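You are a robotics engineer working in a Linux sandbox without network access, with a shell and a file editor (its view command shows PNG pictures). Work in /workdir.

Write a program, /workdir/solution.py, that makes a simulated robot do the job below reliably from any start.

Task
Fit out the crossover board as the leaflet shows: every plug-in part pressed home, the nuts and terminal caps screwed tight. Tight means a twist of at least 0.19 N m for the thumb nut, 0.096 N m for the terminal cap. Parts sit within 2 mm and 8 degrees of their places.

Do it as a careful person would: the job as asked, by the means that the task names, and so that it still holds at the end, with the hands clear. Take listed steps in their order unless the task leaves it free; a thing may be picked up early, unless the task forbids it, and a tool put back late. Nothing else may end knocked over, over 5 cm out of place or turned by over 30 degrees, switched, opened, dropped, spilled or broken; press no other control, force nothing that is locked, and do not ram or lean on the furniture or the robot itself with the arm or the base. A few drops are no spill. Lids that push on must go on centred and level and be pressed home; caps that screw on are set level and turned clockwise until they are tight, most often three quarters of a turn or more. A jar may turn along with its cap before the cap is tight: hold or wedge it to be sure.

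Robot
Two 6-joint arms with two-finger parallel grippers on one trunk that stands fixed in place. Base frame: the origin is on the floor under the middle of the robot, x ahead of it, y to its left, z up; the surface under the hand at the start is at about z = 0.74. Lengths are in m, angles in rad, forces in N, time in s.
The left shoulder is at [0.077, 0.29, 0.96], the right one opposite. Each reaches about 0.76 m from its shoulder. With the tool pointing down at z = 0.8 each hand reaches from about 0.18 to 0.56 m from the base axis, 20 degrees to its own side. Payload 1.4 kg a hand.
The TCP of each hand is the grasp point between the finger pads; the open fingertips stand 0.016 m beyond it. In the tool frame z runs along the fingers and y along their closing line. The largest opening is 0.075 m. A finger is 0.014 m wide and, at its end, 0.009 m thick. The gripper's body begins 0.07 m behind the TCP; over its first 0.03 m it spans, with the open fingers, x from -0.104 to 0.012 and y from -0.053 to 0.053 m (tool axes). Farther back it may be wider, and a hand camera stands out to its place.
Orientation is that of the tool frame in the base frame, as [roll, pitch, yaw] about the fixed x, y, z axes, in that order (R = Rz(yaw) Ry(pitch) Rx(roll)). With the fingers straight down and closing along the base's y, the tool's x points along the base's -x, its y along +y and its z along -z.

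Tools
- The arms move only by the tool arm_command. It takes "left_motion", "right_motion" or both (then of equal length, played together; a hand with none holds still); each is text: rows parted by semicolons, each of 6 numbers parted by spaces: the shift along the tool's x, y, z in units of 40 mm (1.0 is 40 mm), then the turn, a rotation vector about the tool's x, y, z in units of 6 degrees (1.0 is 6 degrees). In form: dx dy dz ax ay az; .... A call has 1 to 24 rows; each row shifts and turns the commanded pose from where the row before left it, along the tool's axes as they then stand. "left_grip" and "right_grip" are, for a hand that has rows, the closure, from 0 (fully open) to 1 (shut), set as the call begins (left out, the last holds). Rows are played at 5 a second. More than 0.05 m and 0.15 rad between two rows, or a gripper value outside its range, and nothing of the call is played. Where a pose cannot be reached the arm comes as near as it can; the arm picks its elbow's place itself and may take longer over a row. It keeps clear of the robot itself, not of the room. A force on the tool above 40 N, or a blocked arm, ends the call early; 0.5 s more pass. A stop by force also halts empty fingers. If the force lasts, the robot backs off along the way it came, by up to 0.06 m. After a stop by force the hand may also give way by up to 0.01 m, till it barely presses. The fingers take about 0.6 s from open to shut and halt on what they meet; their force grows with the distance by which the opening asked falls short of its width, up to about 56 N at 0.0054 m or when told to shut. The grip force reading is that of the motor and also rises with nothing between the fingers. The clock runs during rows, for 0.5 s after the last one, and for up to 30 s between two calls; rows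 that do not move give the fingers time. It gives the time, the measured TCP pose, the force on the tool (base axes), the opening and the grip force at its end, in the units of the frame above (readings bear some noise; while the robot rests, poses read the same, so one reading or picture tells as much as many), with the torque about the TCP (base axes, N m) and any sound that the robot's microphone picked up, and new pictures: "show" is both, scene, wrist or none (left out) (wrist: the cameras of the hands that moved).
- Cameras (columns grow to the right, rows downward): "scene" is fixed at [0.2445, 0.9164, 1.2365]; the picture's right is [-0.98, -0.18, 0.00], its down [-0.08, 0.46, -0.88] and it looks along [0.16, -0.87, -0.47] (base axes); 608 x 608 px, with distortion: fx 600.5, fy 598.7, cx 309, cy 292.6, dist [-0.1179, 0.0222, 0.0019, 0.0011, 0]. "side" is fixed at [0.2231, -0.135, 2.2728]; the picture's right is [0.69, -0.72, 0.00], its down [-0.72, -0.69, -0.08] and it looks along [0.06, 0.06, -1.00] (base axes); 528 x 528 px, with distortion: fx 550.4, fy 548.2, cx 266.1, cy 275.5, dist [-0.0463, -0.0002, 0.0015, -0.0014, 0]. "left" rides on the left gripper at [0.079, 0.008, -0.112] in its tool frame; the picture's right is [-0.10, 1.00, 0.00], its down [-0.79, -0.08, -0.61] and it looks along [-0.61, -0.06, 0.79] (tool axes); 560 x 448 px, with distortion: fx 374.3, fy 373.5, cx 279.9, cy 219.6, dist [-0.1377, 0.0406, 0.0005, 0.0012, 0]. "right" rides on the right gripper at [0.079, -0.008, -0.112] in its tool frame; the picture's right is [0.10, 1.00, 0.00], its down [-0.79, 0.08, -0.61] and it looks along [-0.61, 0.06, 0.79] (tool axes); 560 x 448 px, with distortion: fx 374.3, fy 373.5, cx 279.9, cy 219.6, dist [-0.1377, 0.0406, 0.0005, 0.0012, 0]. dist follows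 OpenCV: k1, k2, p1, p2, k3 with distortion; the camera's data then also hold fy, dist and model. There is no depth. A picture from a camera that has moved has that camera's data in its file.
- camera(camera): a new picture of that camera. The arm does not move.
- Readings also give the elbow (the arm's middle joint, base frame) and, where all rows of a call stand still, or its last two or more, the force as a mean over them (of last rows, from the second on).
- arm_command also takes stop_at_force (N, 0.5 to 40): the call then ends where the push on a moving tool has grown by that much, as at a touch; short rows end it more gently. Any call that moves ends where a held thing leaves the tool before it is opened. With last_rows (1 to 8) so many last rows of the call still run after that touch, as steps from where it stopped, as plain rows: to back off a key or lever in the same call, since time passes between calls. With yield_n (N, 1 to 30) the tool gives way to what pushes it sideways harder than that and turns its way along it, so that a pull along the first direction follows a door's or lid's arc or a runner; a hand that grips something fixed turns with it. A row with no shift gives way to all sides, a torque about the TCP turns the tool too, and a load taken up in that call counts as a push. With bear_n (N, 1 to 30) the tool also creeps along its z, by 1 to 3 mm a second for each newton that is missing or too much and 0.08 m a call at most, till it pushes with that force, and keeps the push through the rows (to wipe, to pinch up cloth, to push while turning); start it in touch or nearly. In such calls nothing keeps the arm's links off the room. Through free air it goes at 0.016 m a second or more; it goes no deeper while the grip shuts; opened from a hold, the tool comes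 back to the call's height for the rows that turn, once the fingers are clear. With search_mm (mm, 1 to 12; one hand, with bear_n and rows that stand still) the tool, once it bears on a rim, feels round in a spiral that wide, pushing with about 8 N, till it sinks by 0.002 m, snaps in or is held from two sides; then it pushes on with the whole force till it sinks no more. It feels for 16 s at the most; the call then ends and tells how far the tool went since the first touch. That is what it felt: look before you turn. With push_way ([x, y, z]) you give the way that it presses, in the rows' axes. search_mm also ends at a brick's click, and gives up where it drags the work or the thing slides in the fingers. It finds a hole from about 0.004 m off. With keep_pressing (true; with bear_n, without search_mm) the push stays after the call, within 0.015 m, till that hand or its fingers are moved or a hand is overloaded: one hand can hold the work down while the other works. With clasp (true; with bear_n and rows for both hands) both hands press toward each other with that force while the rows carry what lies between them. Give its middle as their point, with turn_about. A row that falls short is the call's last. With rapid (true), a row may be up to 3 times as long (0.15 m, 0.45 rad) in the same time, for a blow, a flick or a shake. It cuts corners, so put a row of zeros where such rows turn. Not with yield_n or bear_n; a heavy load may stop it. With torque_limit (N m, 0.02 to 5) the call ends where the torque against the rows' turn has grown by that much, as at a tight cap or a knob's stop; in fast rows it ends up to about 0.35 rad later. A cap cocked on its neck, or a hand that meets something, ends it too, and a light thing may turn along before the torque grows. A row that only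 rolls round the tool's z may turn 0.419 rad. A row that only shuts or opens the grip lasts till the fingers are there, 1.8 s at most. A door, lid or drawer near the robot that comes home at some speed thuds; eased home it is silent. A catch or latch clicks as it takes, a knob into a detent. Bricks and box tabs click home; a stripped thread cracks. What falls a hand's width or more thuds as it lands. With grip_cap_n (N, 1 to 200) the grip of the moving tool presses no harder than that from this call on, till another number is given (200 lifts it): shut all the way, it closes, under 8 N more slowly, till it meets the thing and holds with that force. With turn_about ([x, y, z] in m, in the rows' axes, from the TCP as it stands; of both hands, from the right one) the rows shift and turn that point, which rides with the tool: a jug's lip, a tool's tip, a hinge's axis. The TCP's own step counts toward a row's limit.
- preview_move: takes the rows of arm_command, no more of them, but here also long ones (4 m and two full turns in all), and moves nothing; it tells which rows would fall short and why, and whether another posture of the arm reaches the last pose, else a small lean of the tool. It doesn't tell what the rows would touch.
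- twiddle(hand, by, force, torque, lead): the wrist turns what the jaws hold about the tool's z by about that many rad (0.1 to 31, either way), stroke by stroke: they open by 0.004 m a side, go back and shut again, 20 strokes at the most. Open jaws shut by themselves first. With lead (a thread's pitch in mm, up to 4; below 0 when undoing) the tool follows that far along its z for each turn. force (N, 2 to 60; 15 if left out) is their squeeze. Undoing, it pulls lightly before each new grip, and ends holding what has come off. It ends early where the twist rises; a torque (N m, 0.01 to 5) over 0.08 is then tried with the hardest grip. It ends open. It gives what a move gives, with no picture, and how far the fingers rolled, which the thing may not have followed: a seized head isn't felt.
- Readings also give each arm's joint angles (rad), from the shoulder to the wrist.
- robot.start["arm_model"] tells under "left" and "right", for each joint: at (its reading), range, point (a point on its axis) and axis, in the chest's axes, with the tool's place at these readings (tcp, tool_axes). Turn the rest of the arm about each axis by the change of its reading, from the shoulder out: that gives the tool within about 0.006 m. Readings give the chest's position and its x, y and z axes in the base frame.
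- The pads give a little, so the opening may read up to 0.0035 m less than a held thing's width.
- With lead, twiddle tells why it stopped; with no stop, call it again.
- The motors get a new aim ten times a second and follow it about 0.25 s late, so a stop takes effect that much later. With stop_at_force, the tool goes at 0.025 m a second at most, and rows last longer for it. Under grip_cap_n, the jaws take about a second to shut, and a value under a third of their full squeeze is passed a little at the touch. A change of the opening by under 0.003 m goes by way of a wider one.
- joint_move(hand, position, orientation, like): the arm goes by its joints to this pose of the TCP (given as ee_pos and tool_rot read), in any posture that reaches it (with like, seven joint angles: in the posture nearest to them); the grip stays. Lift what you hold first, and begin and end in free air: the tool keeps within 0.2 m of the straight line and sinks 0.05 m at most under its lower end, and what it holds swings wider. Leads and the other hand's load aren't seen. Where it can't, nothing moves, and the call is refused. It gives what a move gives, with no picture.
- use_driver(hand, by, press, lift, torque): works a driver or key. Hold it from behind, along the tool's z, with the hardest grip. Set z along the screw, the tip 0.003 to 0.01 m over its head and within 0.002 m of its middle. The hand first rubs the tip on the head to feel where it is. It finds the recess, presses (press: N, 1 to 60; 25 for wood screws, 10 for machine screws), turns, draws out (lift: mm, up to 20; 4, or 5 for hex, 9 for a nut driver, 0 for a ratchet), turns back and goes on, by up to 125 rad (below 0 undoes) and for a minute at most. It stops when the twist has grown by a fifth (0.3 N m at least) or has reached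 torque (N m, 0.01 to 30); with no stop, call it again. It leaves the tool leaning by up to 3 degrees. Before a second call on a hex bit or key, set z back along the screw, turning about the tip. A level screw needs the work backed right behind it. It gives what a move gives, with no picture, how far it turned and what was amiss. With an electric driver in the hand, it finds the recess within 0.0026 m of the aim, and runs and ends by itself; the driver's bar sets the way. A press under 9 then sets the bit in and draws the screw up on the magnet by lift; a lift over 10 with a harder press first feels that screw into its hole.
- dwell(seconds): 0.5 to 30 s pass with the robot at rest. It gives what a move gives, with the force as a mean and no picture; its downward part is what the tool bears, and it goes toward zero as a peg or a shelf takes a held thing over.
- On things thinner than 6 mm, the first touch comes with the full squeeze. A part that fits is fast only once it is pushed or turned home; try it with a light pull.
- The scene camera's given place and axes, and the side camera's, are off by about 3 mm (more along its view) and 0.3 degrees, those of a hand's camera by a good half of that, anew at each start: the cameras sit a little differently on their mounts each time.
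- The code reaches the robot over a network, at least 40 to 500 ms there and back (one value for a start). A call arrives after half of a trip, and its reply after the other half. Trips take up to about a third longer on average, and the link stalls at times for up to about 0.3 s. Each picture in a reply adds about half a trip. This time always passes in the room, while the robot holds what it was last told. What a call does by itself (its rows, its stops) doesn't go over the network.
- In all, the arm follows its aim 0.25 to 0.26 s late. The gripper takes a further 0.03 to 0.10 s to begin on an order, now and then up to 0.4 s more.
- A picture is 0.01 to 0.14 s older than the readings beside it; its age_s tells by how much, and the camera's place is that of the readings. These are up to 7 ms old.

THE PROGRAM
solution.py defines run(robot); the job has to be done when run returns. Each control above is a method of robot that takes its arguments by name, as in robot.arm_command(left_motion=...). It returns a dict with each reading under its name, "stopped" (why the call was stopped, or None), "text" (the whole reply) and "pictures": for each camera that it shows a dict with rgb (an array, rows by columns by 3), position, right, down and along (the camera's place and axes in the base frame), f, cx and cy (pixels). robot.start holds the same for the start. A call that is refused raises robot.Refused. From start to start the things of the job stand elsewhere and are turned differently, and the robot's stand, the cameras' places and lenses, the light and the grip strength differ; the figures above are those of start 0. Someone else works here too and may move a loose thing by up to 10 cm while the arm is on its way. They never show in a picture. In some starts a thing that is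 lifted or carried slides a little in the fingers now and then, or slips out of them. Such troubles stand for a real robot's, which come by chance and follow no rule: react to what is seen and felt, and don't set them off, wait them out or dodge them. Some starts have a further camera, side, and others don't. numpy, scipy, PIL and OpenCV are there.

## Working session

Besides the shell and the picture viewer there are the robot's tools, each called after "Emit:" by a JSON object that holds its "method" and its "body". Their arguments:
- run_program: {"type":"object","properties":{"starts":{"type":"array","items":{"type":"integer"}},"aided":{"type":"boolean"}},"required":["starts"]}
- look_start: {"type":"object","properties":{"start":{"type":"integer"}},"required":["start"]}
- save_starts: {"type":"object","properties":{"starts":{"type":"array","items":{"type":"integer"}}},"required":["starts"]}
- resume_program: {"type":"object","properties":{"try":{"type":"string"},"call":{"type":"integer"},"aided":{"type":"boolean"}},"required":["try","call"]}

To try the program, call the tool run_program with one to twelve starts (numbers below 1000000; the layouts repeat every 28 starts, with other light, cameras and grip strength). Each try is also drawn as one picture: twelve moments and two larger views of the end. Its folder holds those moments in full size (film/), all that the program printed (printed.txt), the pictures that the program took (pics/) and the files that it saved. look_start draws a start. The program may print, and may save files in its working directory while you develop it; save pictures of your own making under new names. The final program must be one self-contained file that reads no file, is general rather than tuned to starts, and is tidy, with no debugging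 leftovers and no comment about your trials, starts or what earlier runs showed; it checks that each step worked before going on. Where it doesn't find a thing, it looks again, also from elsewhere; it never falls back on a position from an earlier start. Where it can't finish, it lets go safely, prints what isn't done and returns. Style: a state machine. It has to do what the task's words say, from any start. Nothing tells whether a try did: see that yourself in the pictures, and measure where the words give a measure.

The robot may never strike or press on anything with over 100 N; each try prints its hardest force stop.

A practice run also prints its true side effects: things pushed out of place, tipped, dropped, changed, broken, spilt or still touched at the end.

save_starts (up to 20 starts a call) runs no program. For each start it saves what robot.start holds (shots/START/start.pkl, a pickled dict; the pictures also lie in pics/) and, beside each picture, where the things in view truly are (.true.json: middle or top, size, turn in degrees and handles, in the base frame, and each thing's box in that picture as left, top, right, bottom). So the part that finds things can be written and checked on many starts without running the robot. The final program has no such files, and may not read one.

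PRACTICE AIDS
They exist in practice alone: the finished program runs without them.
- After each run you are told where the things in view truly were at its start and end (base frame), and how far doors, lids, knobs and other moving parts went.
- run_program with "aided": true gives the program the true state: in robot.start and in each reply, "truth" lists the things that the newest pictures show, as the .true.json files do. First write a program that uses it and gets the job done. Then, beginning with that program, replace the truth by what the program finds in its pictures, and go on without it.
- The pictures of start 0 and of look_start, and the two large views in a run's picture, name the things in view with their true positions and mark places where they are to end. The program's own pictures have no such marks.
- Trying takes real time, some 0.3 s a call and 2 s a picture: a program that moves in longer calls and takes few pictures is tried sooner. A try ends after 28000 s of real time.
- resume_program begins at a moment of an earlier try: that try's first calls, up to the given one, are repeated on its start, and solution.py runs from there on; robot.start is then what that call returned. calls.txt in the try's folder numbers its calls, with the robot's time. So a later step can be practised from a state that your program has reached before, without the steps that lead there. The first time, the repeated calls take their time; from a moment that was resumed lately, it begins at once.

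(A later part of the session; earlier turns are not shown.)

```bash
cd /workdir; ls; ls src dev; wc -l src/*; cat dev/t82.py
```

```text
dev
fits.pkl
holds.pkl
pics
runs
shots
solution.py
src
start0
dev:
aid.py
ba1.py
base0.py
base1.py
build.py
cam.py
canset.py
cl.py
cs.py
data.py
ed.py
exp1.py
exp10.py
exp11.py
exp12.py
exp2.py
exp3.py
exp4.py
exp5.py
exp6.py
exp7.py
exp8.py
exp9.py
fake.py
harness.py
hold.py
kcal.py
kcal2.py
kcal3.py
kin0.py
lag.py
masks.pkl
meas.py
meas2.py
mont.py
mos.py
only.py
rec.py
replay.py
sdata.py
seq.py
sheet.py
sheet_a.png
sheet_b.png
sheet_c.png
sight.py
state.py
stats.py
t.png
t1.png
t1.py
t10.py
t11.py
t12.py
t13.py
t14.py
t15.py
t16.py
t17.py
t18.py
t19.py
t2.pkl
t2.png
t2.py
t20.py
t21.py
t22.py
t23.py
t24.py
t3.png
t3.py
t30.py
t31.py
t32.py
t33.py
t34.py
t35.py
t36.py
t37.py
t38.py
t39.py
t4.py
t40.py
t41.py
t42.py
t43.py
t44.py
t45.py
t46.py
t5.py
t50.py
t51.py
t52.py
t53.py
t54.py
t55.py
t56.py
t57.py
t58.py
t59.py
t6.py
t60.py
t61.py
t62.py
t63.py
t64.py
t65.py
t66.py
t67.py
t68.py
t69.py
t7.py
t70.py
t71.py
t72.py
t73.py
t74.py
t75.py
t76.py
t77.py
t78.py
t79.py
t8.py
t80.py
t81.py
t82.py
t83.py
t9.py
t_track.py
trace.py
vdata.py

src:
a_geom.py
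b_model.py
c_view.py
d_calib.py
e_hand.py
f_fit.py
f_paint.py
g_space.py
h_rig.py
i_move.py
j_grasp.py
k_see.py
l_work.py
m_fit.py
n_main.py
   135 src/a_geom.py
   139 src/b_model.py
   280 src/c_view.py
   104 src/d_calib.py
    87 src/e_hand.py
   256 src/f_fit.py
    86 src/f_paint.py
    70 src/g_space.py
   263 src/h_rig.py
   197 src/i_move.py
   357 src/j_grasp.py
   254 src/k_see.py
   191 src/l_work.py
   162 src/m_fit.py
   209 src/n_main.py
  2790 total
import sys,time;sys.path[:0]=['/workdir/dev','/workdir/src']
import state
from n_main import *
import l_work
np.set_printoptions(precision=2,suppress=True,linewidth=200)
for run,n in (('028_start5','78present'),('028_start5','53present'),('028_start6','171present')):
  m=state.load(run,n);arm=m.holder
  print(run,arm.side,inv(arm.load.in_hand)[:3])
  def meet(giver,stands,opening):
    S=list(islice(stands,6));print(len(S),[round(float(np.arccos(unit(apply(inv(giver.tool(o)@giver.load.in_hand),(m.other(giver).tool(w)@m.other(giver).mount)[:3,3]))[2])/DEG)) for o,w in S],end=' ');raise Trouble()
  m.meet=meet
  for k in range(4):
    t=time.time()
    try: m.present(arm,[])
    except Trouble: print(round(time.time()-t,1))
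```

```bash
cd /workdir; cat src/l_work.py
```

```text
from k_see import *
from contextlib import suppress


# ------------------------------------------------------------------ handling

FULL_GRIP, GENTLE_GRIP = 200, 20


class Handler(Looker):
    """Picks parts up, looks at them in the hand, passes them on and lays them aside."""

    @property
    def holder(self):
        return next((arm for arm in self.arms if arm.load), None)

    def check_hold(self, arm, view, shifts=(2, 0.4, 2), turns=(0.7, 4, 0.7)):
        """Measure with a hand's own camera how the part sits in its fingers; returns how well the view bears that out."""
        part = arm.load
        pose, support = refit(part.kind, view, arm.pose @ part.in_hand, spread_along(inv(part.in_hand), shifts, turns))
        if support > 0.35:
            part.in_hand = inv(arm.pose) @ pose
        return support

    def close_in(self, arm, tool):
        arm.clear_opening = arm.opening
        for back, speed in ((10, 0.4), (0, 0.15)):
            self.slide(arm, tool @ shift([0, 0, -back]), speed, hold=1)
            if norm(self.settle(arm, tool @ shift([0, 0, -back]))) > 4.5:
                raise Trouble('the fingers have met something')

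    def take(self, arm, part, widths, force=FULL_GRIP):
        """Shut the fingers on a part that is between the widths wide; it comes to lie in the middle between them."""
        self.grip(arm, 0, hold=1 if force == FULL_GRIP else 4, grip_cap_n=force)
        if not widths[0] - 4.5 < arm.opening < widths[1] + 1.5:
            raise Trouble(f'the fingers have missed the {part.kind.name}')
        part.in_hand = inv(arm.pose) @ part.pose
        part.in_hand[1, 3] = -(arm.opening + 1.5 - np.abs(part.in_hand[1, :3]) @ part.kind.size) / 2 * np.round(-part.in_hand[1, 2])
        for each in self.arms:
            each.load = part if each is arm else None

    def let_go(self, arm):
        part, arm.load = arm.load, None
        part.pose, part.in_hand = arm.pose @ part.in_hand, None
        arm.clear_opening = arm.opening + 2 * MARGINS[2] + 2

    def rise(self, arm):
        """How far a hand has to rise for its part to be clear of the things next to it."""
        balls = place_balls(arm.pose @ arm.load.in_hand, part_balls(arm.load.kind))
        middle = np.append(balls[:, :2].mean(0), balls[:, 2].min())
        tops = [(solid.centre + solid.extent)[2] for solid in self.things() if solid.distance(middle) < 12]
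        return max([30] + [top + 10 - middle[2] for top in tops])

    def withdraw(self, arm, **options):
        """Take a hand out of a tight spot: with a load it rises, without one it opens and backs off."""
        if not arm.load and arm.opening < arm.clear_opening - 1.5:
            self.play({arm: arm.joints[None]}, {arm: arm.clear_opening}, hold=1, grip_cap_n=FULL_GRIP)
        goal = shift([0, 0, self.rise(arm)]) @ arm.pose if arm.load else arm.pose @ shift([0, 0, -APPROACH + 5])
        path = np.clip(arm.solve(between(arm.pose, goal, 8)), JOINT_LOW, JOINT_HIGH)
        arm.clear_opening = None
        return self.follow({arm: path}, 0.3, hold=1, **options)

    def pick_up(self, arm, part, grasp):
        kind, grasps = part.kind, Grasps(part.kind, grasp[None])
        width, margin = grasps.width[0], self.margins(arm, part, grasps)[0][0]
        square = np.abs(grasp[2, 1]) < 0.02 and (kind.round or np.abs(grasp[:2, 1]).max() > 0.999)
        reply = self.go_alone(arm, arm.solve(part.pose @ grasp @ shift([0, 0, -APPROACH])), min(width + 2 * margin, OPEN))
        view, solids = self.look(arm, reply), BOARD + RAILS + self.things(part)
        pose, support = refit(kind, view, part.pose, spread_along(inv(part.pose), [2, 2, 0.7], [0.5, 0.5, 2]), solids)
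        if support < 0.3 or norm((pose - part.pose)[:3, 3]) > 6 or (kind.colour in HUES and likeness(kind, pose, [view], solids) < 0.1):
            raise Trouble(f'the {kind.name} is not where it was')
        part.pose = pose
        self.close_in(arm, pose @ grasp)
        self.take(arm, part, (width, width) if square else (min(kind.size), width), FULL_GRIP if square else GENTLE_GRIP)
        view = self.look(arm, self.withdraw(arm, show='wrist'))
        return self.check_hold(arm, view) if square else self.check_hold(arm, view, (2, 2, 1), (2, 4, 8))

    def meet(self, giver, stands, opening):
        """Take both arms to the first of the stands that they can get to; returns the reply."""
        taker = self.other(giver)
        for offer, wait in islice(stands, 6):
            with suppress(NoWay):
                return self.travel({giver: offer, taker: wait}, {taker: opening}, show='wrist')
        raise Trouble('the hands cannot meet')

    def present(self, arm, used):
        """Hold a part up to the other hand's camera so that its pins show, from a side not yet used; returns that view.

        The can is shown from nearly straight below, other parts from about their own level."""
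        part, viewer = arm.load, self.other(arm)
        kind, grasp = part.kind, inv(part.in_hand)
        hand, body = Hand(grasp, arm.opening), Solid(np.eye(4), kind.half, kind.round)
        pins = np.vstack([pin_strokes(kind).reshape(-1, 3) * end for end in ((1,) if kind.round else (1, -1))])
        best, leeway = (165 * DEG, 15 * DEG) if kind is CAN else (90 * DEG, 53 * DEG)
        slants = self.random.uniform(-1, 1, 100)
        sides = turn(2, self.random.uniform(-np.pi, np.pi, 100)) @ turn(1, best + leeway * slants)
        merits = [np.mean(~hand.hides(160 * way, pins) & ~body.hides(160 * way, pins)) - 0.8 * abs(slant) * leeway
                  - np.mean(hand.hides(160 * way, part_balls(kind)[:, :3])) - 0.5 * sum(norm(way - side) < 0.6 * leeway for side in used)
                  for way, slant in zip(sides[:, :3, 2], slants)]
        draw = lambda low, high: self.random.uniform(low, high, 6000)
        cameras = (sides[self.random.choice(np.argsort(merits)[-count:], 6000)] @ shift(draw(160, 200)[:, None] * EZ)
                   @ turn(0, np.pi) @ turn(2, draw(-np.pi, np.pi)) @ turn(0, -draw(4, 16) * DEG) for count in (6, 6, 15, 30, 60))
        stands = ((offer, watch) for poses in cameras for offer, watch in self.meetings(arm, grasp, poses @ inv(viewer.mount), 0)
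                  if self.room_between(arm, offer, viewer, watch) > 22)
        return self.look(viewer, self.meet(arm, stands, OPEN))

    def showings(self, arm, count):
        """Views of a held part from several sides, each with the part's pose in it and its support; they also correct the hold."""
        part, used = arm.load, []
        for _ in range(count):
            view = self.present(arm, used)
            held = self.check_hold(arm, self.look(arm))
            pose, support = refit(part.kind, view, arm.pose @ part.in_hand, spread_along(inv(part.in_hand), [2.5] * 3, [1, 2 if held > 0.5 else 5, 1]))
            if held < 0.5 < support:
                part.in_hand = inv(arm.pose) @ pose
            used.append(unit(apply(inv(pose), view.eye)))
            yield view, pose, support

    def find_roll(self, arm):
        """Turn the can's pose in the hand so that it has its pins where two views of its bottom agree that they are."""
        part, angles, found = arm.load, np.arange(0, 180, 0.5) * DEG, []
        for view, pose, _ in self.showings(arm, 5):
            evidence = roll_evidence(view, pose, turn(2, angles))
            if evidence is None:
                part.in_hand, found = part.in_hand @ turn(0, np.pi), []
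            elif evidence.max() > 0.15:
                roll = angles[np.argmax(evidence)]
                near = [wrap(other - roll, np.pi) for other in found if abs(wrap(other - roll, np.pi)) < 4 * DEG]
                found.append(roll)
                if near:
                    part.in_hand = part.in_hand @ turn(2, roll + np.mean(near + [0]))
                    return
        raise Trouble('the pins of the can capacitor are not to be seen')

    def find_pins_end(self, arm):
        """Turn a box's pose in the hand so that it has its pins on the side where they are seen."""
        part, evidence = arm.load, 0
        variants = pin_variants(part.kind, np.eye(4))
        for view, pose, support in self.showings(arm, 3):
            evidence = evidence + support * pin_evidence(part.kind, [view], pose @ variants)
            if evidence.max() > max(np.sort(evidence)[-2] + 1.5, 1):
                break
        part.in_hand = part.in_hand @ variants[np.argmax(evidence)]

    def examine(self, arm):
        """Find out with both hands' cameras how the part sits in the fingers, and where it has its pins."""
        part = arm.load
        if part.kind is CAN:
            self.find_roll(arm)
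        elif part.kind.pitch:
            self.find_pins_end(arm)
        else:
            next(self.showings(arm, 1))
        part.pins_known = True

    def hand_over(self, giver, taken):
        taker, part = self.other(giver), giver.load
        width, before = Grasps(part.kind, taken[None]).width[0], part.in_hand
        stands = (stand for _ in range(10) for stand in self.meetings(giver, inv(before), taken))
        reply = self.meet(giver, stands, width + 2 * MARGINS[1])
        views = [self.look(arm, reply) for arm in (giver, taker)]
        self.check_hold(giver, views[0])
        if hands_apart(part.kind, inv(part.in_hand), Grasps(part.kind, taken[None]))[0] < 0.5:
            return False
        part.pose, support = refit(part.kind, views[1], giver.pose @ part.in_hand, spread_along(np.eye(4), [1.5] * 3, [1] * 3))
        if support < 0.25:
            raise Trouble(f'the {part.kind.name} is not where it should be')
        self.close_in(taker, part.pose @ taken)
        self.take(taker, part, (width, width))
        giver.clear_opening, taker.clear_opening = giver.opening + 2 * MARGINS[2] + 2, None
        self.grip(giver, giver.clear_opening, grip_cap_n=FULL_GRIP)
        reply = self.follow({arm: self.line(arm, arm.pose @ shift([0, 0, -25])) for arm in self.arms}, 0.3, show='wrist')
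        giver.clear_opening = None
        self.check_hold(taker, self.look(taker, reply))
        return True

    def lay_aside(self, arm, place):
        """Put the part on the open table, if that can be done, where it can be taken from to the place."""
        part = arm.load
        goal = (arm.pose[:3, 3] + place.pose[:3, 3]) / 2 if part.kind.pitch else place.pose[:3, 3]
        poses = list(islice(self.free_places(arm, part, goal), 12))
        if not poses:
            raise Trouble(f'there is no room for the {part.kind.name}')
        pose = next((pose for pose in poses if self.best_way(Part(part.kind, pose), place)), poses[0])
        reply = self.go_alone(arm, arm.solve(shift([0, 0, 28]) @ pose @ inv(part.in_hand)))
        self.check_hold(arm, self.look(arm, reply))
        arm.clear_opening = arm.opening
        self.slide(arm, shift([0, 0, 0.5]) @ pose @ inv(part.in_hand), 0.2, hold=1)
        self.press(arm, part.in_hand[:3, 3], [0, 0, -2], rows=2)
        self.let_go(arm)
        self.withdraw(arm)
```

```bash
cd /workdir; cat src/j_grasp.py
```

```text
from i_move import *
import heapq
from functools import partial


# ------------------------------------------------------------------- grasps
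# A grasp is the tool's pose in the part's frame.

APPROACH = 42.0
MARGINS = (7.0, 4.5, 3.0)
PASSING_COST = 4.0
PICK_TILTS = np.array([-40, -30, -20, -11, -5, 0, 5, 11, 20, 30, 40])


class Grasps:
    """A set of grasps of one kind of part, each with the width held and a cost."""

    def __init__(self, kind, poses, cost=None):
        self.kind, self.poses = kind, poses
        x, y, z = np.abs(poses[:, :3, 1]).T
        across = kind.size[0] * np.hypot(x, y) if kind.round else kind.size[0] * x + kind.size[1] * y
        self.width = across + z * (kind.size[2] + PIN_LENGTH * bool(kind.pitch))
        self.cost = np.zeros(len(poses)) if cost is None else cost

    def __len__(self):
        return len(self.poses)

    def __getitem__(self, which):
        return Grasps(self.kind, self.poses[which], self.cost[which])

    def plus(self, cost):
        """The grasps that stay possible when a further cost is added, the cheapest first."""
        total = self.cost + cost
        return Grasps(self.kind, self.poses, total)[np.argsort(total)[:np.isfinite(total).sum()]]

    def firmness(self):
        """The area (mm2) of the part's flank that lies well inside the pads."""
        half = self.kind.half
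        low, high = self.kind.flank
        up, across = np.linspace(low + 0.5, high - 0.5, 12), np.linspace(-0.9, 0.9, 1 if self.kind.round else 8)
        breadth = np.full(len(self), 5.0) if self.kind.round else half[:2].sum() - self.width / 2
        sideways = np.cross(self.poses[:, :3, 1], EZ) * (breadth * (not self.kind.round))[:, None]
        points = (up[:, None, None] * EZ + across[:, None] * sideways[:, None, None]).reshape(len(self), -1, 3)
        x, _, z = np.moveaxis(apply(inv(self.poses), points), -1, 0)
        depth = np.min([7 - np.abs(x), FINGER_TIP - z, z + 8], 0)
        return np.clip(depth / 3, 0, 1).mean(1) * 2 * (high - low) * breadth

    def tip_heights(self):
        """How far the fingers stay above the part's bottom."""
        return apply(self.poses, FINGER_POINTS)[..., 2].min(1) + self.kind.half[2]

    def varied(self, count):
        """The cheapest few for each direction of the tool and each height of the fingertips on a plug-in part."""
        heights = np.round((self.poses[:, 2, 3] + FINGER_TIP * self.poses[:, 2, 2]) / 3) * bool(self.kind.pitch)
        return self.first_of(np.c_[np.round(self.poses[:, :3, 1:3].reshape(-1, 6), 2), heights], count)

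    def first_of(self, keys, count=1):
        """The cheapest few for each row of keys, the cheapest first."""
        group = np.unique(keys + 0.0, axis=0, return_inverse=True)[1].ravel()
        order = np.lexsort((self.cost, group))
        return self[order[np.arange(len(order)) - np.searchsorted(group[order], group[order]) < count]].plus(0)


def grasp_family(kind, closings, approach, tilts, offsets, depth_step):
    """Grasps that close along the given axes and come from near the given direction, all in the part's frame."""
    reach = norm(kind.half)
    places = shift([[x, 0, z] for x in offsets for z in np.arange(-reach - 12, reach - 8, depth_step)])
    turns = np.array([frame(np.cross(closing, approach), approach - closing * (closing @ approach), np.zeros(3))
                      for closing in closings])
    grasps = Grasps(kind, ((turns[:, None] @ turn(1, np.array(tilts) * DEG))[:, :, None] @ places).reshape(-1, 4, 4))
    firmness = grasps.firmness()
    return grasps.plus(np.where(firmness > 24, (150 if kind is CAN else 60) / (firmness + 1), np.inf))


def closing_axes(kind, count):
    angles = np.arange(count if kind.round else 4) * 2 * np.pi / (count if kind.round else 4)
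    return np.stack([np.cos(angles), np.sin(angles), 0 * angles], -1)


def from_above(grasps):
    """Those grasps that leave the foot of an upright part free, and bear on its middle."""
    heights, middle = grasps.tip_heights(), apply(grasps.poses, np.array([[0, 0, 8.0]]))[:, 0, :2]
    return grasps.plus(np.where(heights > 2.4, ramp(heights, 4.5, 2) + 0.01 * norm(middle) ** 2, np.inf))


@lru_cache(None)
def head_grasps(kind):
    """Grasps with which a part may be fitted; for a part without pins, all close along its y."""
    closings, offsets = (closing_axes(kind, 36), (-4, 0, 4)) if kind.pitch else ([EY], (0,))
    return from_above(grasp_family(kind, closings, -EZ, (-35, -25, -12, 0, 12, 25, 35), offsets, 1.0)).varied(1)


@lru_cache(None)
def passing_grasps(kind):
    """Grasps from the sides and from below, for a hand that holds a part only until the other takes it back."""
    families = [grasp_family(kind, closing_axes(kind, 8), -EZ, tilts, offsets, 1.5)
                for tilts, offsets in (((90, 270), np.array([1.5, 4.5]) - kind.half[2]), ((180,), (0,)))]
    poses, cost = (np.concatenate([getattr(family, name) for family in families]) for name in ('poses', 'cost'))
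    return Grasps(kind, poses, cost).plus(0.02 * np.sum(poses[:, :3, 2] * poses[:, :3, 3], -1) + 0.5).varied(1)


def square_grasps(part):
    """Grasps from above that close squarely on the flanks of a loose part."""
    kind, down = part.kind, -part.pose[2, :3]
    if kind.round and abs(down[2]) < 0.8:
        closings = np.outer([1, -1], unit(np.cross(down, EZ)))
    else:
        closings = [axis for axis in closing_axes(kind, 24) if abs(axis @ down) < 0.75]
    grasps = grasp_family(kind, closings, down, PICK_TILTS, range(-12, 13, 3) if len(closings) < 5 else (0,), 1.0)
    return from_above(grasps) if part.upright and not kind.pitch else grasps


def makeshift_grasps(part, lean=0.0):
    """Grasps from above that close in any direction, lean off the level; good enough to move a part to a better place."""
    kind = part.kind
    turns = downward(part.pose[:3, 3], np.arange(0, 360, 10)[:, None] * DEG, PICK_TILTS * DEG).reshape(-1, 4, 4)
    turns = inv(part.pose) @ turns @ turn(0, lean)
    turns = turns @ shift(np.outer(turns[:, 2, 1], [0, -PIN_LENGTH / 2 * bool(kind.pitch), 0]))
    poses = (turns[:, None] @ shift([[x, 0, z] for x in (-6, -3, 0, 3, 6) for z in np.arange(-22, -5, 1.5)])).reshape(-1, 4, 4)
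    line = np.linspace(-0.8, 0.8, 4)
    x, y, z = np.moveaxis(apply(inv(poses), np.stack(np.meshgrid(line, line, line), -1).reshape(-1, 3) * kind.half), -1, 0)
    between = np.clip(np.minimum(8.5 - np.abs(x), FINGER_TIP - z) / 3, 0, 1)
    held = 2 * np.prod(kind.size) ** (2 / 3) * np.minimum(*[(between * (side * (y - y.mean(1, keepdims=True)) > 0)).mean(1) for side in (1, -1)])
    along = np.abs(poses[:, :3, 1])
    square = np.maximum(np.hypot(along[:, 0], along[:, 1]), along[:, 2]) if kind.round else along.max(1)
    return Grasps(kind, poses).plus(np.where(held > 50, 200 / (held + 1) + 7 * (1 - square) + 0.7 * along[:, 2], np.inf))


def open_balls(openings):
    """The hand as balls, for each of the openings."""
    return hand_balls(0) + np.multiply.outer(np.minimum(openings, OPEN), hand_balls(1) - hand_balls(0))


def hands_apart(kind, grasp, others):
    """How far two hands keep from each other when the part goes from the grasp to each of the others."""
    width = Grasps(kind, grasp[None]).width[0]
    relative = inv(grasp) @ others.poses
    room = np.full(len(others), -1.0)
    for taken in np.unique(others.width.round()):
        which = np.flatnonzero(others.width.round() == taken)
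        gap = np.full(len(which), np.inf)
        for giver, taker, back in ((width, taken + 2 * MARGINS[1], 0), (width + 2 * MARGINS[2], taken, 0),
                                   (width, taken + 2 * MARGINS[1], 15), (width + 2 * MARGINS[2], taken, -15)):
            live = gap > 1
            poses = shift([0, 0, -min(back, 0)]) @ relative[which[live]] @ shift([0, 0, -max(back, 0)])
            gap[live] = np.minimum(gap[live], np.minimum(
                hand_gaps(place_balls(poses, hand_balls(taker)), np.eye(4), giver),
                hand_gaps(place_balls(inv(poses), hand_balls(giver)), np.eye(4), taker)))
        room[which] = gap
    return room


def takers(kind, grasp, choices):
    """Those of the choices with which the other hand can take a part over from the grasp."""
    choices = choices[choices.poses[:, :3, 2] @ grasp[:3, 2] < 0.45]
    room = hands_apart(kind, grasp, choices)
    choices = choices.plus(np.where(room > 1.5, 4 / np.maximum(room, 1) + 2 * ramp(room, 3, 1.5), np.inf))
    return choices.first_of(np.round(choices.poses[:, :3, 1:3].reshape(-1, 6), 2))


class Planner(Mover):
    """Chooses how to take a part, and how to pass it between the hands until one can fit it."""

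    def posture_cost(self, arm, tools, lift):
        """What speaks against each tool pose; infinite if it is out of reach, also when lifted or drawn back."""
        joints = self.calibration.joints(arm.side, np.stack([tools, shift([0, 0, lift]) @ tools, tools @ shift([0, 0, -APPROACH])]))
        leeway = arm.leeway(joints).min(0)
        fine = (leeway > 0.04) & (tools[:, 2, 2] < -0.6)
        fine[fine] = arm.can_take(joints[0, fine], 0.04)
        cost = 0.04 / np.maximum(leeway, 0.01) + 2.5 * ramp(joints[0, :, 2], 0.85, 0.4)
        return np.where(fine, cost + 5 * (1 + tools[:, 2, 2]), np.inf)

    def room_cost(self, arm, tools, openings, skip=None, backs=(0, 8, 20, APPROACH)):
        """What speaks against the room that the hand has on its way in; only the fingertips may go down to the table."""
        obstacles, room = self.obstacles(skip), np.full(len(tools), 8.0)
        balls = open_balls(openings)
        padded = balls + np.clip(0.08 * (6 - balls[..., 2:3]), 0, 6) * [0, 0, 0, 1]
        for back in backs:
            live = np.flatnonzero(room > 1)
            poses = tools[live] @ shift([0, 0, -back])
            there = place_balls(poses, padded[live])
            room[live] = np.min([room[live], gaps(there, obstacles[2:], 8.0), 5 * gaps(there, obstacles[:1], 2.0),
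                                 self.beam_room(arm, poses, balls[live])], 0)
        live = np.flatnonzero(room > 1)
        room[live] *= gaps(arm.links(self.calibration.joints(arm.side, tools[live]))[:, 1:], obstacles) > 8
        return np.where(room > 1, 1.5 / np.maximum(room, 1), np.inf)

    def beam_room(self, arm, tools, balls):
        """How far the hand keeps from the robot's own beam, both truly and by the readings that its controller goes by."""
        true, room = inv(self.calibration.arms['base']) @ tools, np.full(len(tools), np.inf)
        near = true[:, 0, 3] < 320
        read = ARM_BASE[arm.side] @ forward(self.calibration.joints(arm.side, tools[near]))
        room[near] = np.minimum(*[gaps(place_balls(poses, balls[near]), [BEAM], 8.0) for poses in (true[near], read)])
        return room

    def stand_cost(self, arm, tools, openings, lift, skip=None):
        cost = self.posture_cost(arm, tools, lift)
        live = np.isfinite(cost)
        cost[live] += self.room_cost(arm, tools[live], np.broadcast_to(openings, cost.shape)[live], skip)
        return cost

    def can_press(self, arm, tools, openings):
        """Whether the motors can aim as far beyond each tool pose as it takes to press a part home."""
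        joints = self.calibration.joints(arm.side, shift([0, 0, PIN_LENGTH / 2]) @ tools)
        aims = joints + arm.strain(joints, FINGER_TIP * EZ, [0, 0, -20])
        return (joint_room(aims) > 0) & (self.beam_room(arm, arm.tool(aims), open_balls(openings)) > 0)

    def margins(self, arm, part, grasps):
        """How much wider than the part the fingers may be on each side (zero if not at all), and the cost of that."""
        margin, cost = np.zeros(len(grasps)), np.full(len(grasps), np.inf)
        for each in MARGINS:
            todo = np.flatnonzero(margin == 0)
            cost[todo] = self.room_cost(arm, part.pose @ grasps.poses[todo], grasps.width[todo] + 2 * each, part) + 3 / each
            margin[todo[np.isfinite(cost[todo])]] = each
        return margin, cost

    def pick_grasps(self, arm, part, grasps):
        """Those of the grasps with which the arm can take a loose part up."""
        tips = apply(part.pose @ grasps.poses, np.array([[-7, 0, FINGER_TIP], [7, 0, FINGER_TIP]]))
        grasps = grasps[tips[..., 2].min(1) > TABLE + 0.5]
        grasps = grasps.plus(self.posture_cost(arm, part.pose @ grasps.poses, 30))
        grasps = grasps[np.isfinite(self.room_cost(arm, part.pose @ grasps.poses, grasps.width + 2 * MARGINS[2], part, (0,)))]
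        grasps = grasps.varied(3)[:600]
        return grasps.plus(self.margins(arm, part, grasps)[1] + self.random.uniform(0, 1.5 * part.failures, len(grasps)))

    def fitting(self, arm, place, grasps):
        """For each grasp: the cost of fitting a part with it, the part's pose for that, and how far it can be screwed."""
        kind = place.kind
        turns = np.arange(0, 360, 180 if kind.pitch else 7.5) * DEG
        poses = place.pose @ turn(2, turns)
        tools = (poses @ grasps.poses[:, None]).reshape(-1, 4, 4)
        openings = np.repeat(grasps.width, len(turns)) + 2 * MARGINS[0 if kind.torque else 2]
        cost = self.stand_cost(arm, tools, openings, place.lift + 15)
        if kind.pitch:
            live = np.flatnonzero(np.isfinite(cost))
            cost[live[~self.can_press(arm, tools[live], openings[live])]] = np.inf
        cost = cost.reshape(len(grasps), len(turns))
        spans = np.zeros(cost.shape)
        if kind.torque:
            free = np.array([np.roll(np.isfinite(cost), steps, 1) for steps in range(1, 28)])
            spans = np.cumprod(free, 0).sum(0) * turns[1]
            cost = np.where(spans > 0.7, cost + 8 / np.maximum(spans, 0.7), np.inf)
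        best = np.arange(len(grasps)), cost.argmin(1)
        return cost[best], poses[best[1]], spans[best]

    def fitting_grasps(self, arm, place):
        grasps = head_grasps(place.kind)
        grasps = grasps.plus(self.fitting(arm, place, grasps)[0])[:700]
        if place.kind.pitch:
            return grasps
        poses = turn(2, np.arange(0, 360, 30) * DEG) @ grasps.poses[:, None]
        return Grasps(place.kind, poses.reshape(-1, 4, 4), np.repeat(grasps.cost, 12))

    def direct_grasps(self, arm, place, grasps):
        """Those of the grasps with which the arm can go on to fit the part itself."""
        grasps = grasps[grasps.poses[:, 2, 2] < -0.6]
        if not place.kind.pitch:
            grasps = grasps.first_of(np.round(grasps.poses[:, 2], 1))
        grasps = grasps[:80]
        return grasps.plus(self.fitting(arm, place, grasps)[0])

    def meetings(self, giver, grasp, taken, back=APPROACH):
        """Joint angles at which the giver offers a part in mid-air, and at which the other hand waits, back mm short of
        its pose taken; that may be a stack of poses to choose from."""
        taker = self.other(giver)
        middle = self.calibration.arms['base'][1, 3]
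        spots = self.random.uniform([-70, middle - 130, 75], [70, middle + 130, 230], (6000, 3))
        parts = twist(np.c_[spots, Rotation.random(6000, self.random).as_rotvec()])
        tools = np.stack([parts @ grasp, parts @ taken])
        tools = tools[:, np.all(tools[..., 2, 2] < 0.35, 0)]
        cost, stands = 0.002 * tools[0, :, 2, 3], []
        for arm, poses in zip((giver, taker), tools):
            joints = self.calibration.joints(arm.side, np.stack([poses, poses @ shift([0, 0, -back])]))
            room = arm.leeway(joints).min(0)
            cost += np.where(room > 0.08, 0.08 / np.maximum(room, 0.08) + 0.15 * norm(joints[0] - arm.joints), np.inf)
            stands.append(joints)
        order = np.argsort(cost)[:min(np.isfinite(cost).sum(), 48)]
        for best in np.split(order, [6, 18]):
            (give, leave), (take, wait) = stands[0][:, best], stands[1][:, best]
            fine = giver.can_take(give) & taker.can_take(take) & (ball_gaps(giver.links(give), taker.links(take)) > 20)
            for arm, joints in ((giver, give), (giver, leave), (taker, take), (taker, wait)):
                fine &= self.room(arm, joints) > 20
            fine &= hand_gaps(giver.links(give), taker.tool(take), 40) > 15
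            fine &= hand_gaps(taker.links(take), giver.tool(give), 40) > 15
            yield from zip(give[fine], wait[fine])

    def plan_way(self, place, starts, most=3):
        """The cheapest chain of (arm, grasp) from one of the arms' start grasps to a grasp that fits the part, with
        most handovers at most, and its cost."""
        kind, queue = place.kind, []
        finals = {arm: self.fitting_grasps(arm, place) for arm in self.arms} if most else {}
        least = {arm: grasps.cost.min(initial=np.inf) for arm, grasps in finals.items()}

        def add(cost, way, arm, grasps, done):
            ahead = 0 if done else 2.5 + min(PASSING_COST + least[self.other(arm)], 2 * PASSING_COST + 2.5 + least[arm])
            for grasp, more in zip(grasps.poses, grasps.cost):
                if np.isfinite(ahead):
                    heapq.heappush(queue, (cost + more + ahead, self.random.random(), cost + more, way + [(arm, grasp)], done))

        for arm, grasps in starts.items():
            add(0, [], arm, self.direct_grasps(arm, place, grasps)[:1], True)
            if most:
                add(0, [], arm, grasps.varied(1)[:60], False)
        for _ in range(150):
            if not queue:
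                break
            *_, cost, way, done = heapq.heappop(queue)
            arm, grasp = way[-1]
            if done and all(next(self.meetings(a, g, h), None) for (a, g), (_, h) in zip(way, way[1:])):
                return way, cost
            if not done:
                taker = self.other(arm)
                add(cost + PASSING_COST, way, taker, takers(kind, grasp, finals[taker])[:3], True)
                if len(way) < most:
                    add(cost + PASSING_COST, way, taker, takers(kind, grasp, passing_grasps(kind))[:4], False)
        return None, np.inf

    def best_way(self, part, place):
        """The chain of (arm, grasp) that takes a loose part to its place, if there is one."""
        starts = {arm: self.pick_grasps(arm, part, square_grasps(part)) for arm in self.arms}
        return self.plan_way(place, starts, 3 * (bool(part.kind.pitch) or not part.upright))[0]

    def best_shift(self, part):
        """An arm and a grasp with which a loose part can at least be moved, or None."""
        families = [square_grasps] + [partial(makeshift_grasps, lean=lean * DEG) for lean in (0, 12, -12, 20, -20)]
        options = []
        for family in families:
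            for arm in self.arms:
                grasps = self.pick_grasps(arm, part, family(part))
                options += [(cost, arm, grasp) for cost, grasp in zip(grasps.cost[:1], grasps.poses)]
            if options and min(cost for cost, *_ in options) < 4.8:
                break
        return min(options, key=lambda option: option[0])[1:] if options else None

    def free_places(self, arm, part, goal):
        """Poses in which the arm can lay its part on the open table, those with room and near the goal first."""
        kind, grasp = part.kind, inv(part.in_hand)
        spots = np.stack(np.meshgrid(np.arange(TABLE_FRONT + 20, 230, 12), np.arange(-500, 540, 12), TABLE + 8), -1).reshape(-1, 3)
        radius = kind.half[0] if kind.round and not kind.pitch else norm(kind.half[1:]) + 4
        room = gaps(np.c_[spots, np.full(len(spots), radius)][:, None], self.obstacles()[2:], 35)
        room = np.minimum(room, 3 * (spots[:, 0] - TABLE_FRONT - radius) + 10)
        cost = np.where(room > 5, 30 / np.maximum(room, 5) + 0.015 * norm((spots - goal)[:, :2]), np.inf)
        sides = [(np.eye(4), 6 * bool(kind.pitch)), (turn(0, np.pi), 5)]
        sides += [(turn(1, np.pi / 2) @ turn(2, roll), 4 * (not kind.pitch) + 3 * (abs(np.sin(roll)) > 0.5 and not kind.round))
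                  for roll in np.arange(0, 360, 15 if kind.round else 90) * DEG]
        sides = [(shift([0, 0, -8 - apply(side, part_balls(kind)[:, :3])[:, 2].min()]) @ side, extra)
                 for side, extra in sides if (side @ grasp)[2, 2] < -0.6]
        for _ in range(40 * bool(sides)):
            spot = spots[np.argmin(cost)]
            if not np.isfinite(cost.min()):
                return
            cost[norm(spots - spot) < 20] = np.inf
            poses = np.concatenate([shift(spot) @ turn(2, np.arange(0, 360, 15) * DEG) @ side for side, _ in sides])
            against = self.stand_cost(arm, shift([0, 0, 1.5]) @ poses @ grasp, arm.opening + 2 * MARGINS[2], 30)
            against += np.repeat([extra for _, extra in sides], 24)
            if against.min() < np.inf:
                yield poses[np.argmin(against)]
```

```bash
cd /workdir; cat src/k_see.py
```

```text
from j_grasp import *
from itertools import product


# ------------------------------------------------------------------- looking

BENCH = np.array([[TABLE_FRONT + 4, -560], [285, 580]])
LOOKALIKES = (CEMENT, LOAD)


class Looker(Planner):
    """Finds the board, the leaflet and the parts, and measures them."""

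    def __init__(self, robot):
        super().__init__(robot)
        self.leaflet = None
        self.spares, self.mistaken = [], []

    def find_leaflet(self, views, margin):
        """Take the leaflet for an obstacle, which reaches margin mm beyond what the views suggest."""
        picture = self.robot.start['pictures']['scene']
        low, high = np.array([(50, -340), (380, 340)])
        if self.leaflet is not None:
            low, high = np.maximum(low, self.leaflet[:2, 3] - 130), np.minimum(high, self.leaflet[:2, 3] + 130)
            points = apply(self.leaflet, leaflet_probes()[0][:, 0])
            views = sorted(views, key=lambda view: -view.sees(view.project(points)).sum())[:8]
        self.leaflet = search_leaflet([View(picture, self.calibration.arms['base'] @ camera_pose(picture))] + views, low, high)
        self.backdrop = [BACK_OF_BENCH, Solid(self.leaflet @ shift([57, 0, 140]), [62 + margin / 4, 216 + margin, 165])]

    def seat_cameras(self):
        for arm in self.arms:
            view = self.view(arm, self.robot.start['pictures'][arm.side])
            seat, support, information = fit_seat(view, arm.side, arm.opening)
            if support > 0.4:
                self.calibration.seats[arm.side] = (seat, np.linalg.cholesky(information).T)
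        self.calibration.fit()

    def lock_on(self, arm):
        """Search a view from high above for the board, and take it as the arm's first sighting."""
        calibration, views = self.calibration, []
        for _ in range(6):
            for joints in self.viewpoints(arm, np.zeros(3), (300, 350), (55, 85), views, (8, 16)):
                views.append(self.view(arm, self.picture(arm.side, self.go_alone(arm, joints))))
                view, fits = views[-1], []
                area = min(3 * calibration.doubt(arm.side, arm.joints), 130)
                for view.pose in search_board(view, area, np.array([-5, -2.5, 0, 2.5, 5]) * DEG)[:4]:
                    fits.append(track_board(view, FITTINGS, 8) or (None, None, 0))
                view.pose, information, good = max(fits, key=lambda fit: fit[2])[:3]
                if good >= 40:
                    calibration.add(arm.side, arm.joints, arm.sense, view.pose, information)
                    calibration.fit(4)
                    return view
                view.pose = arm.pose @ arm.mount
        raise Trouble('the board is not to be found')

    def calibrate(self, arm, count):
        """Look at the board in the postures about which the least is known."""
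        views = []
        for _ in range(count):
            target = np.array([0, self.random.uniform(-70, 70), 0])
            choices = self.viewpoints(arm, target, (190, 260), (50, 88), count=40)
            if choices:
                doubts = np.array([self.calibration.doubt(arm.side, joints) for joints in choices])
                views.append(self.look_from(arm, choices[np.argmin(np.abs(doubts - 4))]))
        return views

    def find_board(self):
        self.seat_cameras()
        self.find_leaflet([], 80)
        views = []
        for arm in self.arms:
            views.append(self.lock_on(arm))
            self.find_leaflet(views, 60)
            views += self.calibrate(arm, 5)
        return views

    def nearer_arm(self, point):
        return min(self.arms, key=lambda arm: norm(arm.foot[:3, 3] - point))

    def survey(self, area, views=()):
        """Add views until each spot of an area of the table has been seen from two sides."""
        spots = np.stack(np.meshgrid(*map(np.arange, area[0] + 5, area[1], (25, 25)), TABLE + 8), -1).reshape(-1, 3)
        spots = spots[gaps(np.c_[spots, np.zeros(len(spots))][:, None], self.backdrop) > 10]
        views, lens = list(views), {arm: self.view(arm, self.robot.start['pictures'][arm.side]) for arm in self.arms}

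        def shows(view):
            return view.sees(view.project(spots)) & (norm(spots - view.eye) < 430) & (unit(view.eye - spots)[:, 2] > 0.68)

        wanted = np.maximum(2 - sum((shows(view) for view in views), np.zeros(len(spots))), 0)
        for _ in range(26):
            if np.sum(wanted ** 2) <= 0.015 * len(spots):
                break
            side = spots[np.argmax(wanted * (2000 + spots[:, 1])), 1]
            targets = self.random.choice(spots, 3, p=unit(wanted * np.exp((spots[:, 1] - side).clip(None, 0) / 120)) ** 2)
            options = []
            for target in targets:
                arm = self.nearer_arm(target)
                for joints in self.viewpoints(arm, target, (250, 340), (55, 88), aims=(0, 14), count=8):
                    lens[arm].pose = self.calibration.camera(arm.side, joints)
                    fresh = min([norm(view.eye - lens[arm].eye) for view in views] + [80]) / 80
                    options.append((fresh * shows(lens[arm]) @ wanted ** 2, arm, joints))
            gain, arm, joints = max(options, key=lambda option: option[0], default=(0, None, None))
            if gain:
                views.append(self.look_from(arm, joints))
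                wanted = np.maximum(wanted - shows(views[-1]), 0)
            else:
                wanted[norm(spots[:, None] - targets).min(1) < 40] = 0
        return views

    def take_stock(self, area, views):
        """Replace what is known of the loose parts in an area of the table by what the views show."""
        x, y = np.meshgrid(*map(np.arange, area[0], area[1], (3.0, 3.0)), indexing='ij')
        grid = np.stack([x, y, np.where((np.abs(x) < 95) & (np.abs(y) < 150), 8, -6)], -1)
        dots = np.concatenate([grid, 0 * grid[..., :1]], -1)[..., None, :]
        known = self.loose() + self.spares
        inside = [part for part in known if np.all((part.pose[:2, 3] > area[0] + 10) & (part.pose[:2, 3] < area[1] - 10))]
        self.parts, self.spares = [part for part in self.parts if part not in known], []
        total, weights = colour_maps(views, grid, self.backdrop[1:] + self.things())
        total *= ((gaps(dots, self.backdrop[1:]) > 12) & (x > TABLE_FRONT + 8))[..., None]
        for colours, count in product((HUES, ('black', 'white'), ('grey',)), (2, 5)):
            total *= gaps(dots, self.things())[..., None] > 4
            kinds = [kind for kind in KINDS if kind.colour in colours and self.missing(kind)]
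            spots = [(kind, *spot) for kind in kinds
                     for spot in colour_spots(kind, total, weights, grid, self.missing(kind) + (3 if colours is HUES else 5))]
            spots += [(part.kind, part.pose[:3, 3], 0.5) for part in inside if part.kind in kinds
                      and not any(kind is part.kind and norm((spot - part.pose[:3, 3])[:2]) < 6 for kind, spot, _ in spots)]
            found = [self.sight(*spot, views, count) for spot in spots]
            found += [part for part in known if part.kind in kinds and part not in inside + self.spares]
            for part in sorted(filter(None, found), key=lambda part: -part.score):
                if not self.is_taken(part):
                    (self.parts if self.missing(part.kind) else self.spares).append(part)

    def loose(self):
        return [part for part in self.parts if not part.place and part.in_hand is None]

    def missing(self, kind):
        return max(sum(place.kind is kind for place in PLACES) - sum(part.kind is kind for part in self.parts), 0)

    def is_taken(self, part):
        """Whether something else is known to be where the part seems to lie."""
        middle, lying = part.pose[:3, 3], [each for each in self.parts if each.in_hand is None]
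        core = place_balls(part.pose, part_balls(part.kind) * [0.55, 0.55, 0.55, 0])
        return (gaps(core, [each.solids[0] for each in lying if not each.rough]) < -1
                or any(norm(each.pose[:2, 3] - middle[:2]) < 16 for each in lying)
                or any(kind is part.kind and norm(spot - middle) < 12 for kind, spot in self.mistaken))

    def sight(self, kind, spot, clarity, views, count):
        """The part near the spot, if it is there, as the best two of the count nearest views show it."""
        ring, solids = spot + norm(kind.half) * np.array([EX, EY, -EX, -EY]), BOARD + RAILS + self.things()
        merits = [view.sees(view.project(ring)).mean() ** 2 * view.scale(spot) * unit(view.eye - spot)[2] ** 2 for view in views]
        fits = []
        for view in [views[k] for k in np.argsort(merits)[::-1][:count] if merits[k] > 0.2]:
            pose, support = self.fit_resting(kind, [view], spot, 13 if kind.colour == 'grey' else 9, solids, 2)
            fits.append((support, likeness(kind, pose, [view], solids), pose, view))
        if not fits:
            return None
        fits = sorted(fits, key=lambda fit: -fit[0] - fit[1])[:2]
        support, colour = np.mean([fit[:2] for fit in fits], 0)
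        part = Part(kind, max(fits, key=lambda fit: fit[0])[2], support + colour + clarity, support < 0.64)
        self.find_pins(part, [fit[3] for fit in fits], solids)
        return part if support > 0.3 and colour > 0.15 and support + colour > 0.62 else None

    @staticmethod
    def fit_resting(kind, views, spot, reach, solids, count):
        """The best fit to the views of a part that rests on the table, the board or a rail, and its support."""
        x, y = spot[:2]
        edge = gaps(np.array([[x, y, -1, 0]]), BOARD + RAILS)
        levels = [TABLE] * bool(edge > -0.5 or max(abs(x) - 90, abs(y) - 145) > 0) + [0] * bool(edge < reach)
        poses = np.concatenate([resting_poses(kind, x, y, level) for level in levels])
        moves = square_grid(reach, 1.5, (-1.5, 1.5) if len(views) > 1 else (0,))
        scores = outline_scores(kind, views, poses, moves, solids)
        if not kind.pitch:
            scores *= 0.85 + 0.15 * poses[:, 2, 2:3]
        fits = [fit_part(kind, views, pose, spread_along(inv(pose), [5, 5, 2], [1, 1, 8]), solids, (4, 3, 2))[:2]
                for pose in best_few(poses, moves, scores, count)]
        return max(fits, key=lambda fit: fit[1])

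    @staticmethod
    def fit_leaning(kind, views, spot, solids):
        """The best fit to the views of a part in any attitude, and its support."""
        poses, moves = leaning_poses(kind, spot), square_grid(10, 2, np.arange(-8, 15, 2))
        fits = [fit_part(kind, views, pose, spread_along(np.eye(4), [4] * 3, [10] * 3), solids, (6, 4, 3, 2))[:2]
                for pose in best_few(poses, moves, outline_scores(kind, views, poses, moves, solids, 1.0), 10)]
        corners = np.c_[body_edges(kind)[0][:, -1], np.zeros(len(body_edges(kind)[0]))]
        sunk = [-gaps(place_balls(pose, corners), [TABLE_TOP] + BOARD + RAILS) for pose, _ in fits]
        return max(((pose, support - 0.04 * max(depth - 2, 0)) for (pose, support), depth in zip(fits, sunk)), key=lambda fit: fit[1])

    @staticmethod
    def find_pins(part, views, solids):
        """Turn the part's pose so that it has its pins where the views show them; a part without pins is taken top up."""
        variants = pin_variants(part.kind, part.pose)
        if part.kind.pitch:
            evidence = pin_evidence(part.kind, views, variants, solids)
            part.pose = variants[np.argmax(evidence)]
            rivals = variants[:, :3, 2] @ part.pose[:3, 2] < 0.5
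            part.pins_known = evidence.max() > max(evidence[rivals].max() + 4, 1.5) and not part.kind.round
        elif part.pose[2, 2] < -0.5:
            part.pose = variants[-1]

    def measure(self, part, views, leaning):
        """Fit a loose part, or one that looks like it, to close views; tell whether they bear it out."""
        spot, fits = part.pose[:3, 3], []
        solids = BOARD + RAILS + [solid for solid in self.things(part) if solid.distance(spot) > 2]
        unfitted = [kind for kind in LOOKALIKES if any(place.kind is kind and not self.filled(place) for place in PLACES)]
        for kind in unfitted if part.kind in unfitted and not part.sure else [part.kind]:
            pose, support = self.fit_resting(kind, views, spot, 12, solids, 5)
            if leaning:
                other, better = self.fit_leaning(kind, views, spot, solids)
                pose, support = (other, better) if better > support + 0.04 else (pose, support)
            fits.append((support, kind, pose))
        support, kind, pose = max(fits, key=lambda fit: fit[0] + 0.03 * (fit[1] is part.kind))
        colour = likeness(kind, pose, views, solids)
        if support < 0.42 or colour < (0.0 if kind in LOOKALIKES and support > 0.6 else 0.12 if kind is LOAD else 0.25):
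            return False
        part.kind, part.pose, part.score, part.rough = kind, pose, support + colour + 1, support < 0.68 and not leaning
        part.sure = support > 0.68
        self.find_pins(part, views, solids)
        return True

    def filled(self, place):
        return next((part for part in self.parts if part.place is place), None)

    def look_closely(self, point, count, views=()):
        """The views, and count more of a point from other sides."""
        arm, views = self.nearer_arm(point), list(views)
        for _ in range(count):
            views += [self.look_from(arm, joints) for joints in self.viewpoints(arm, point, apart_from=views)]
        return views

    def is_seated(self, part, views):
        """Whether the views bear out that a part is where it was put."""
        kind, solids = part.kind, BOARD + self.things(part)
        pose, support, _ = fit_part(kind, views, part.pose, spread_along(np.eye(4), [1, 1, 3], [1, 1, 2]), solids)
        off = (pose - part.pose)[:3, 3]
        coloured = kind.colour not in HUES or likeness(kind, pose, views, solids) > 0.15
        return support > 0.45 and norm(off[:2]) < 2 and abs(off[2]) < 2.5 and coloured

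    def confirm(self, part, views):
        """Whether a part is where it was put, as the views or else fresh ones show."""
        return self.is_seated(part, views) or self.is_seated(part, self.look_closely(part.pose[:3, 3], 3))

    def inspect(self, part):
        """Look at a loose part from close by, and tell whether it is there."""
        views, there = [], False
        for count in (2, 1):
            views = self.look_closely(part.pose[:3, 3], count, views)
            there = bool(views) and self.measure(part, views, count == 1)
            propped = gaps(place_balls(part.pose, part_balls(part.kind)), BOARD + RAILS + self.things(part)) < 3
            if there and not (part.rough or propped):
                break
        for other in self.parts:
            if there and other.rough and norm(other.pose[:3, 3] - part.pose[:3, 3]) < 70:
                self.measure(other, views, True)
        return there
```

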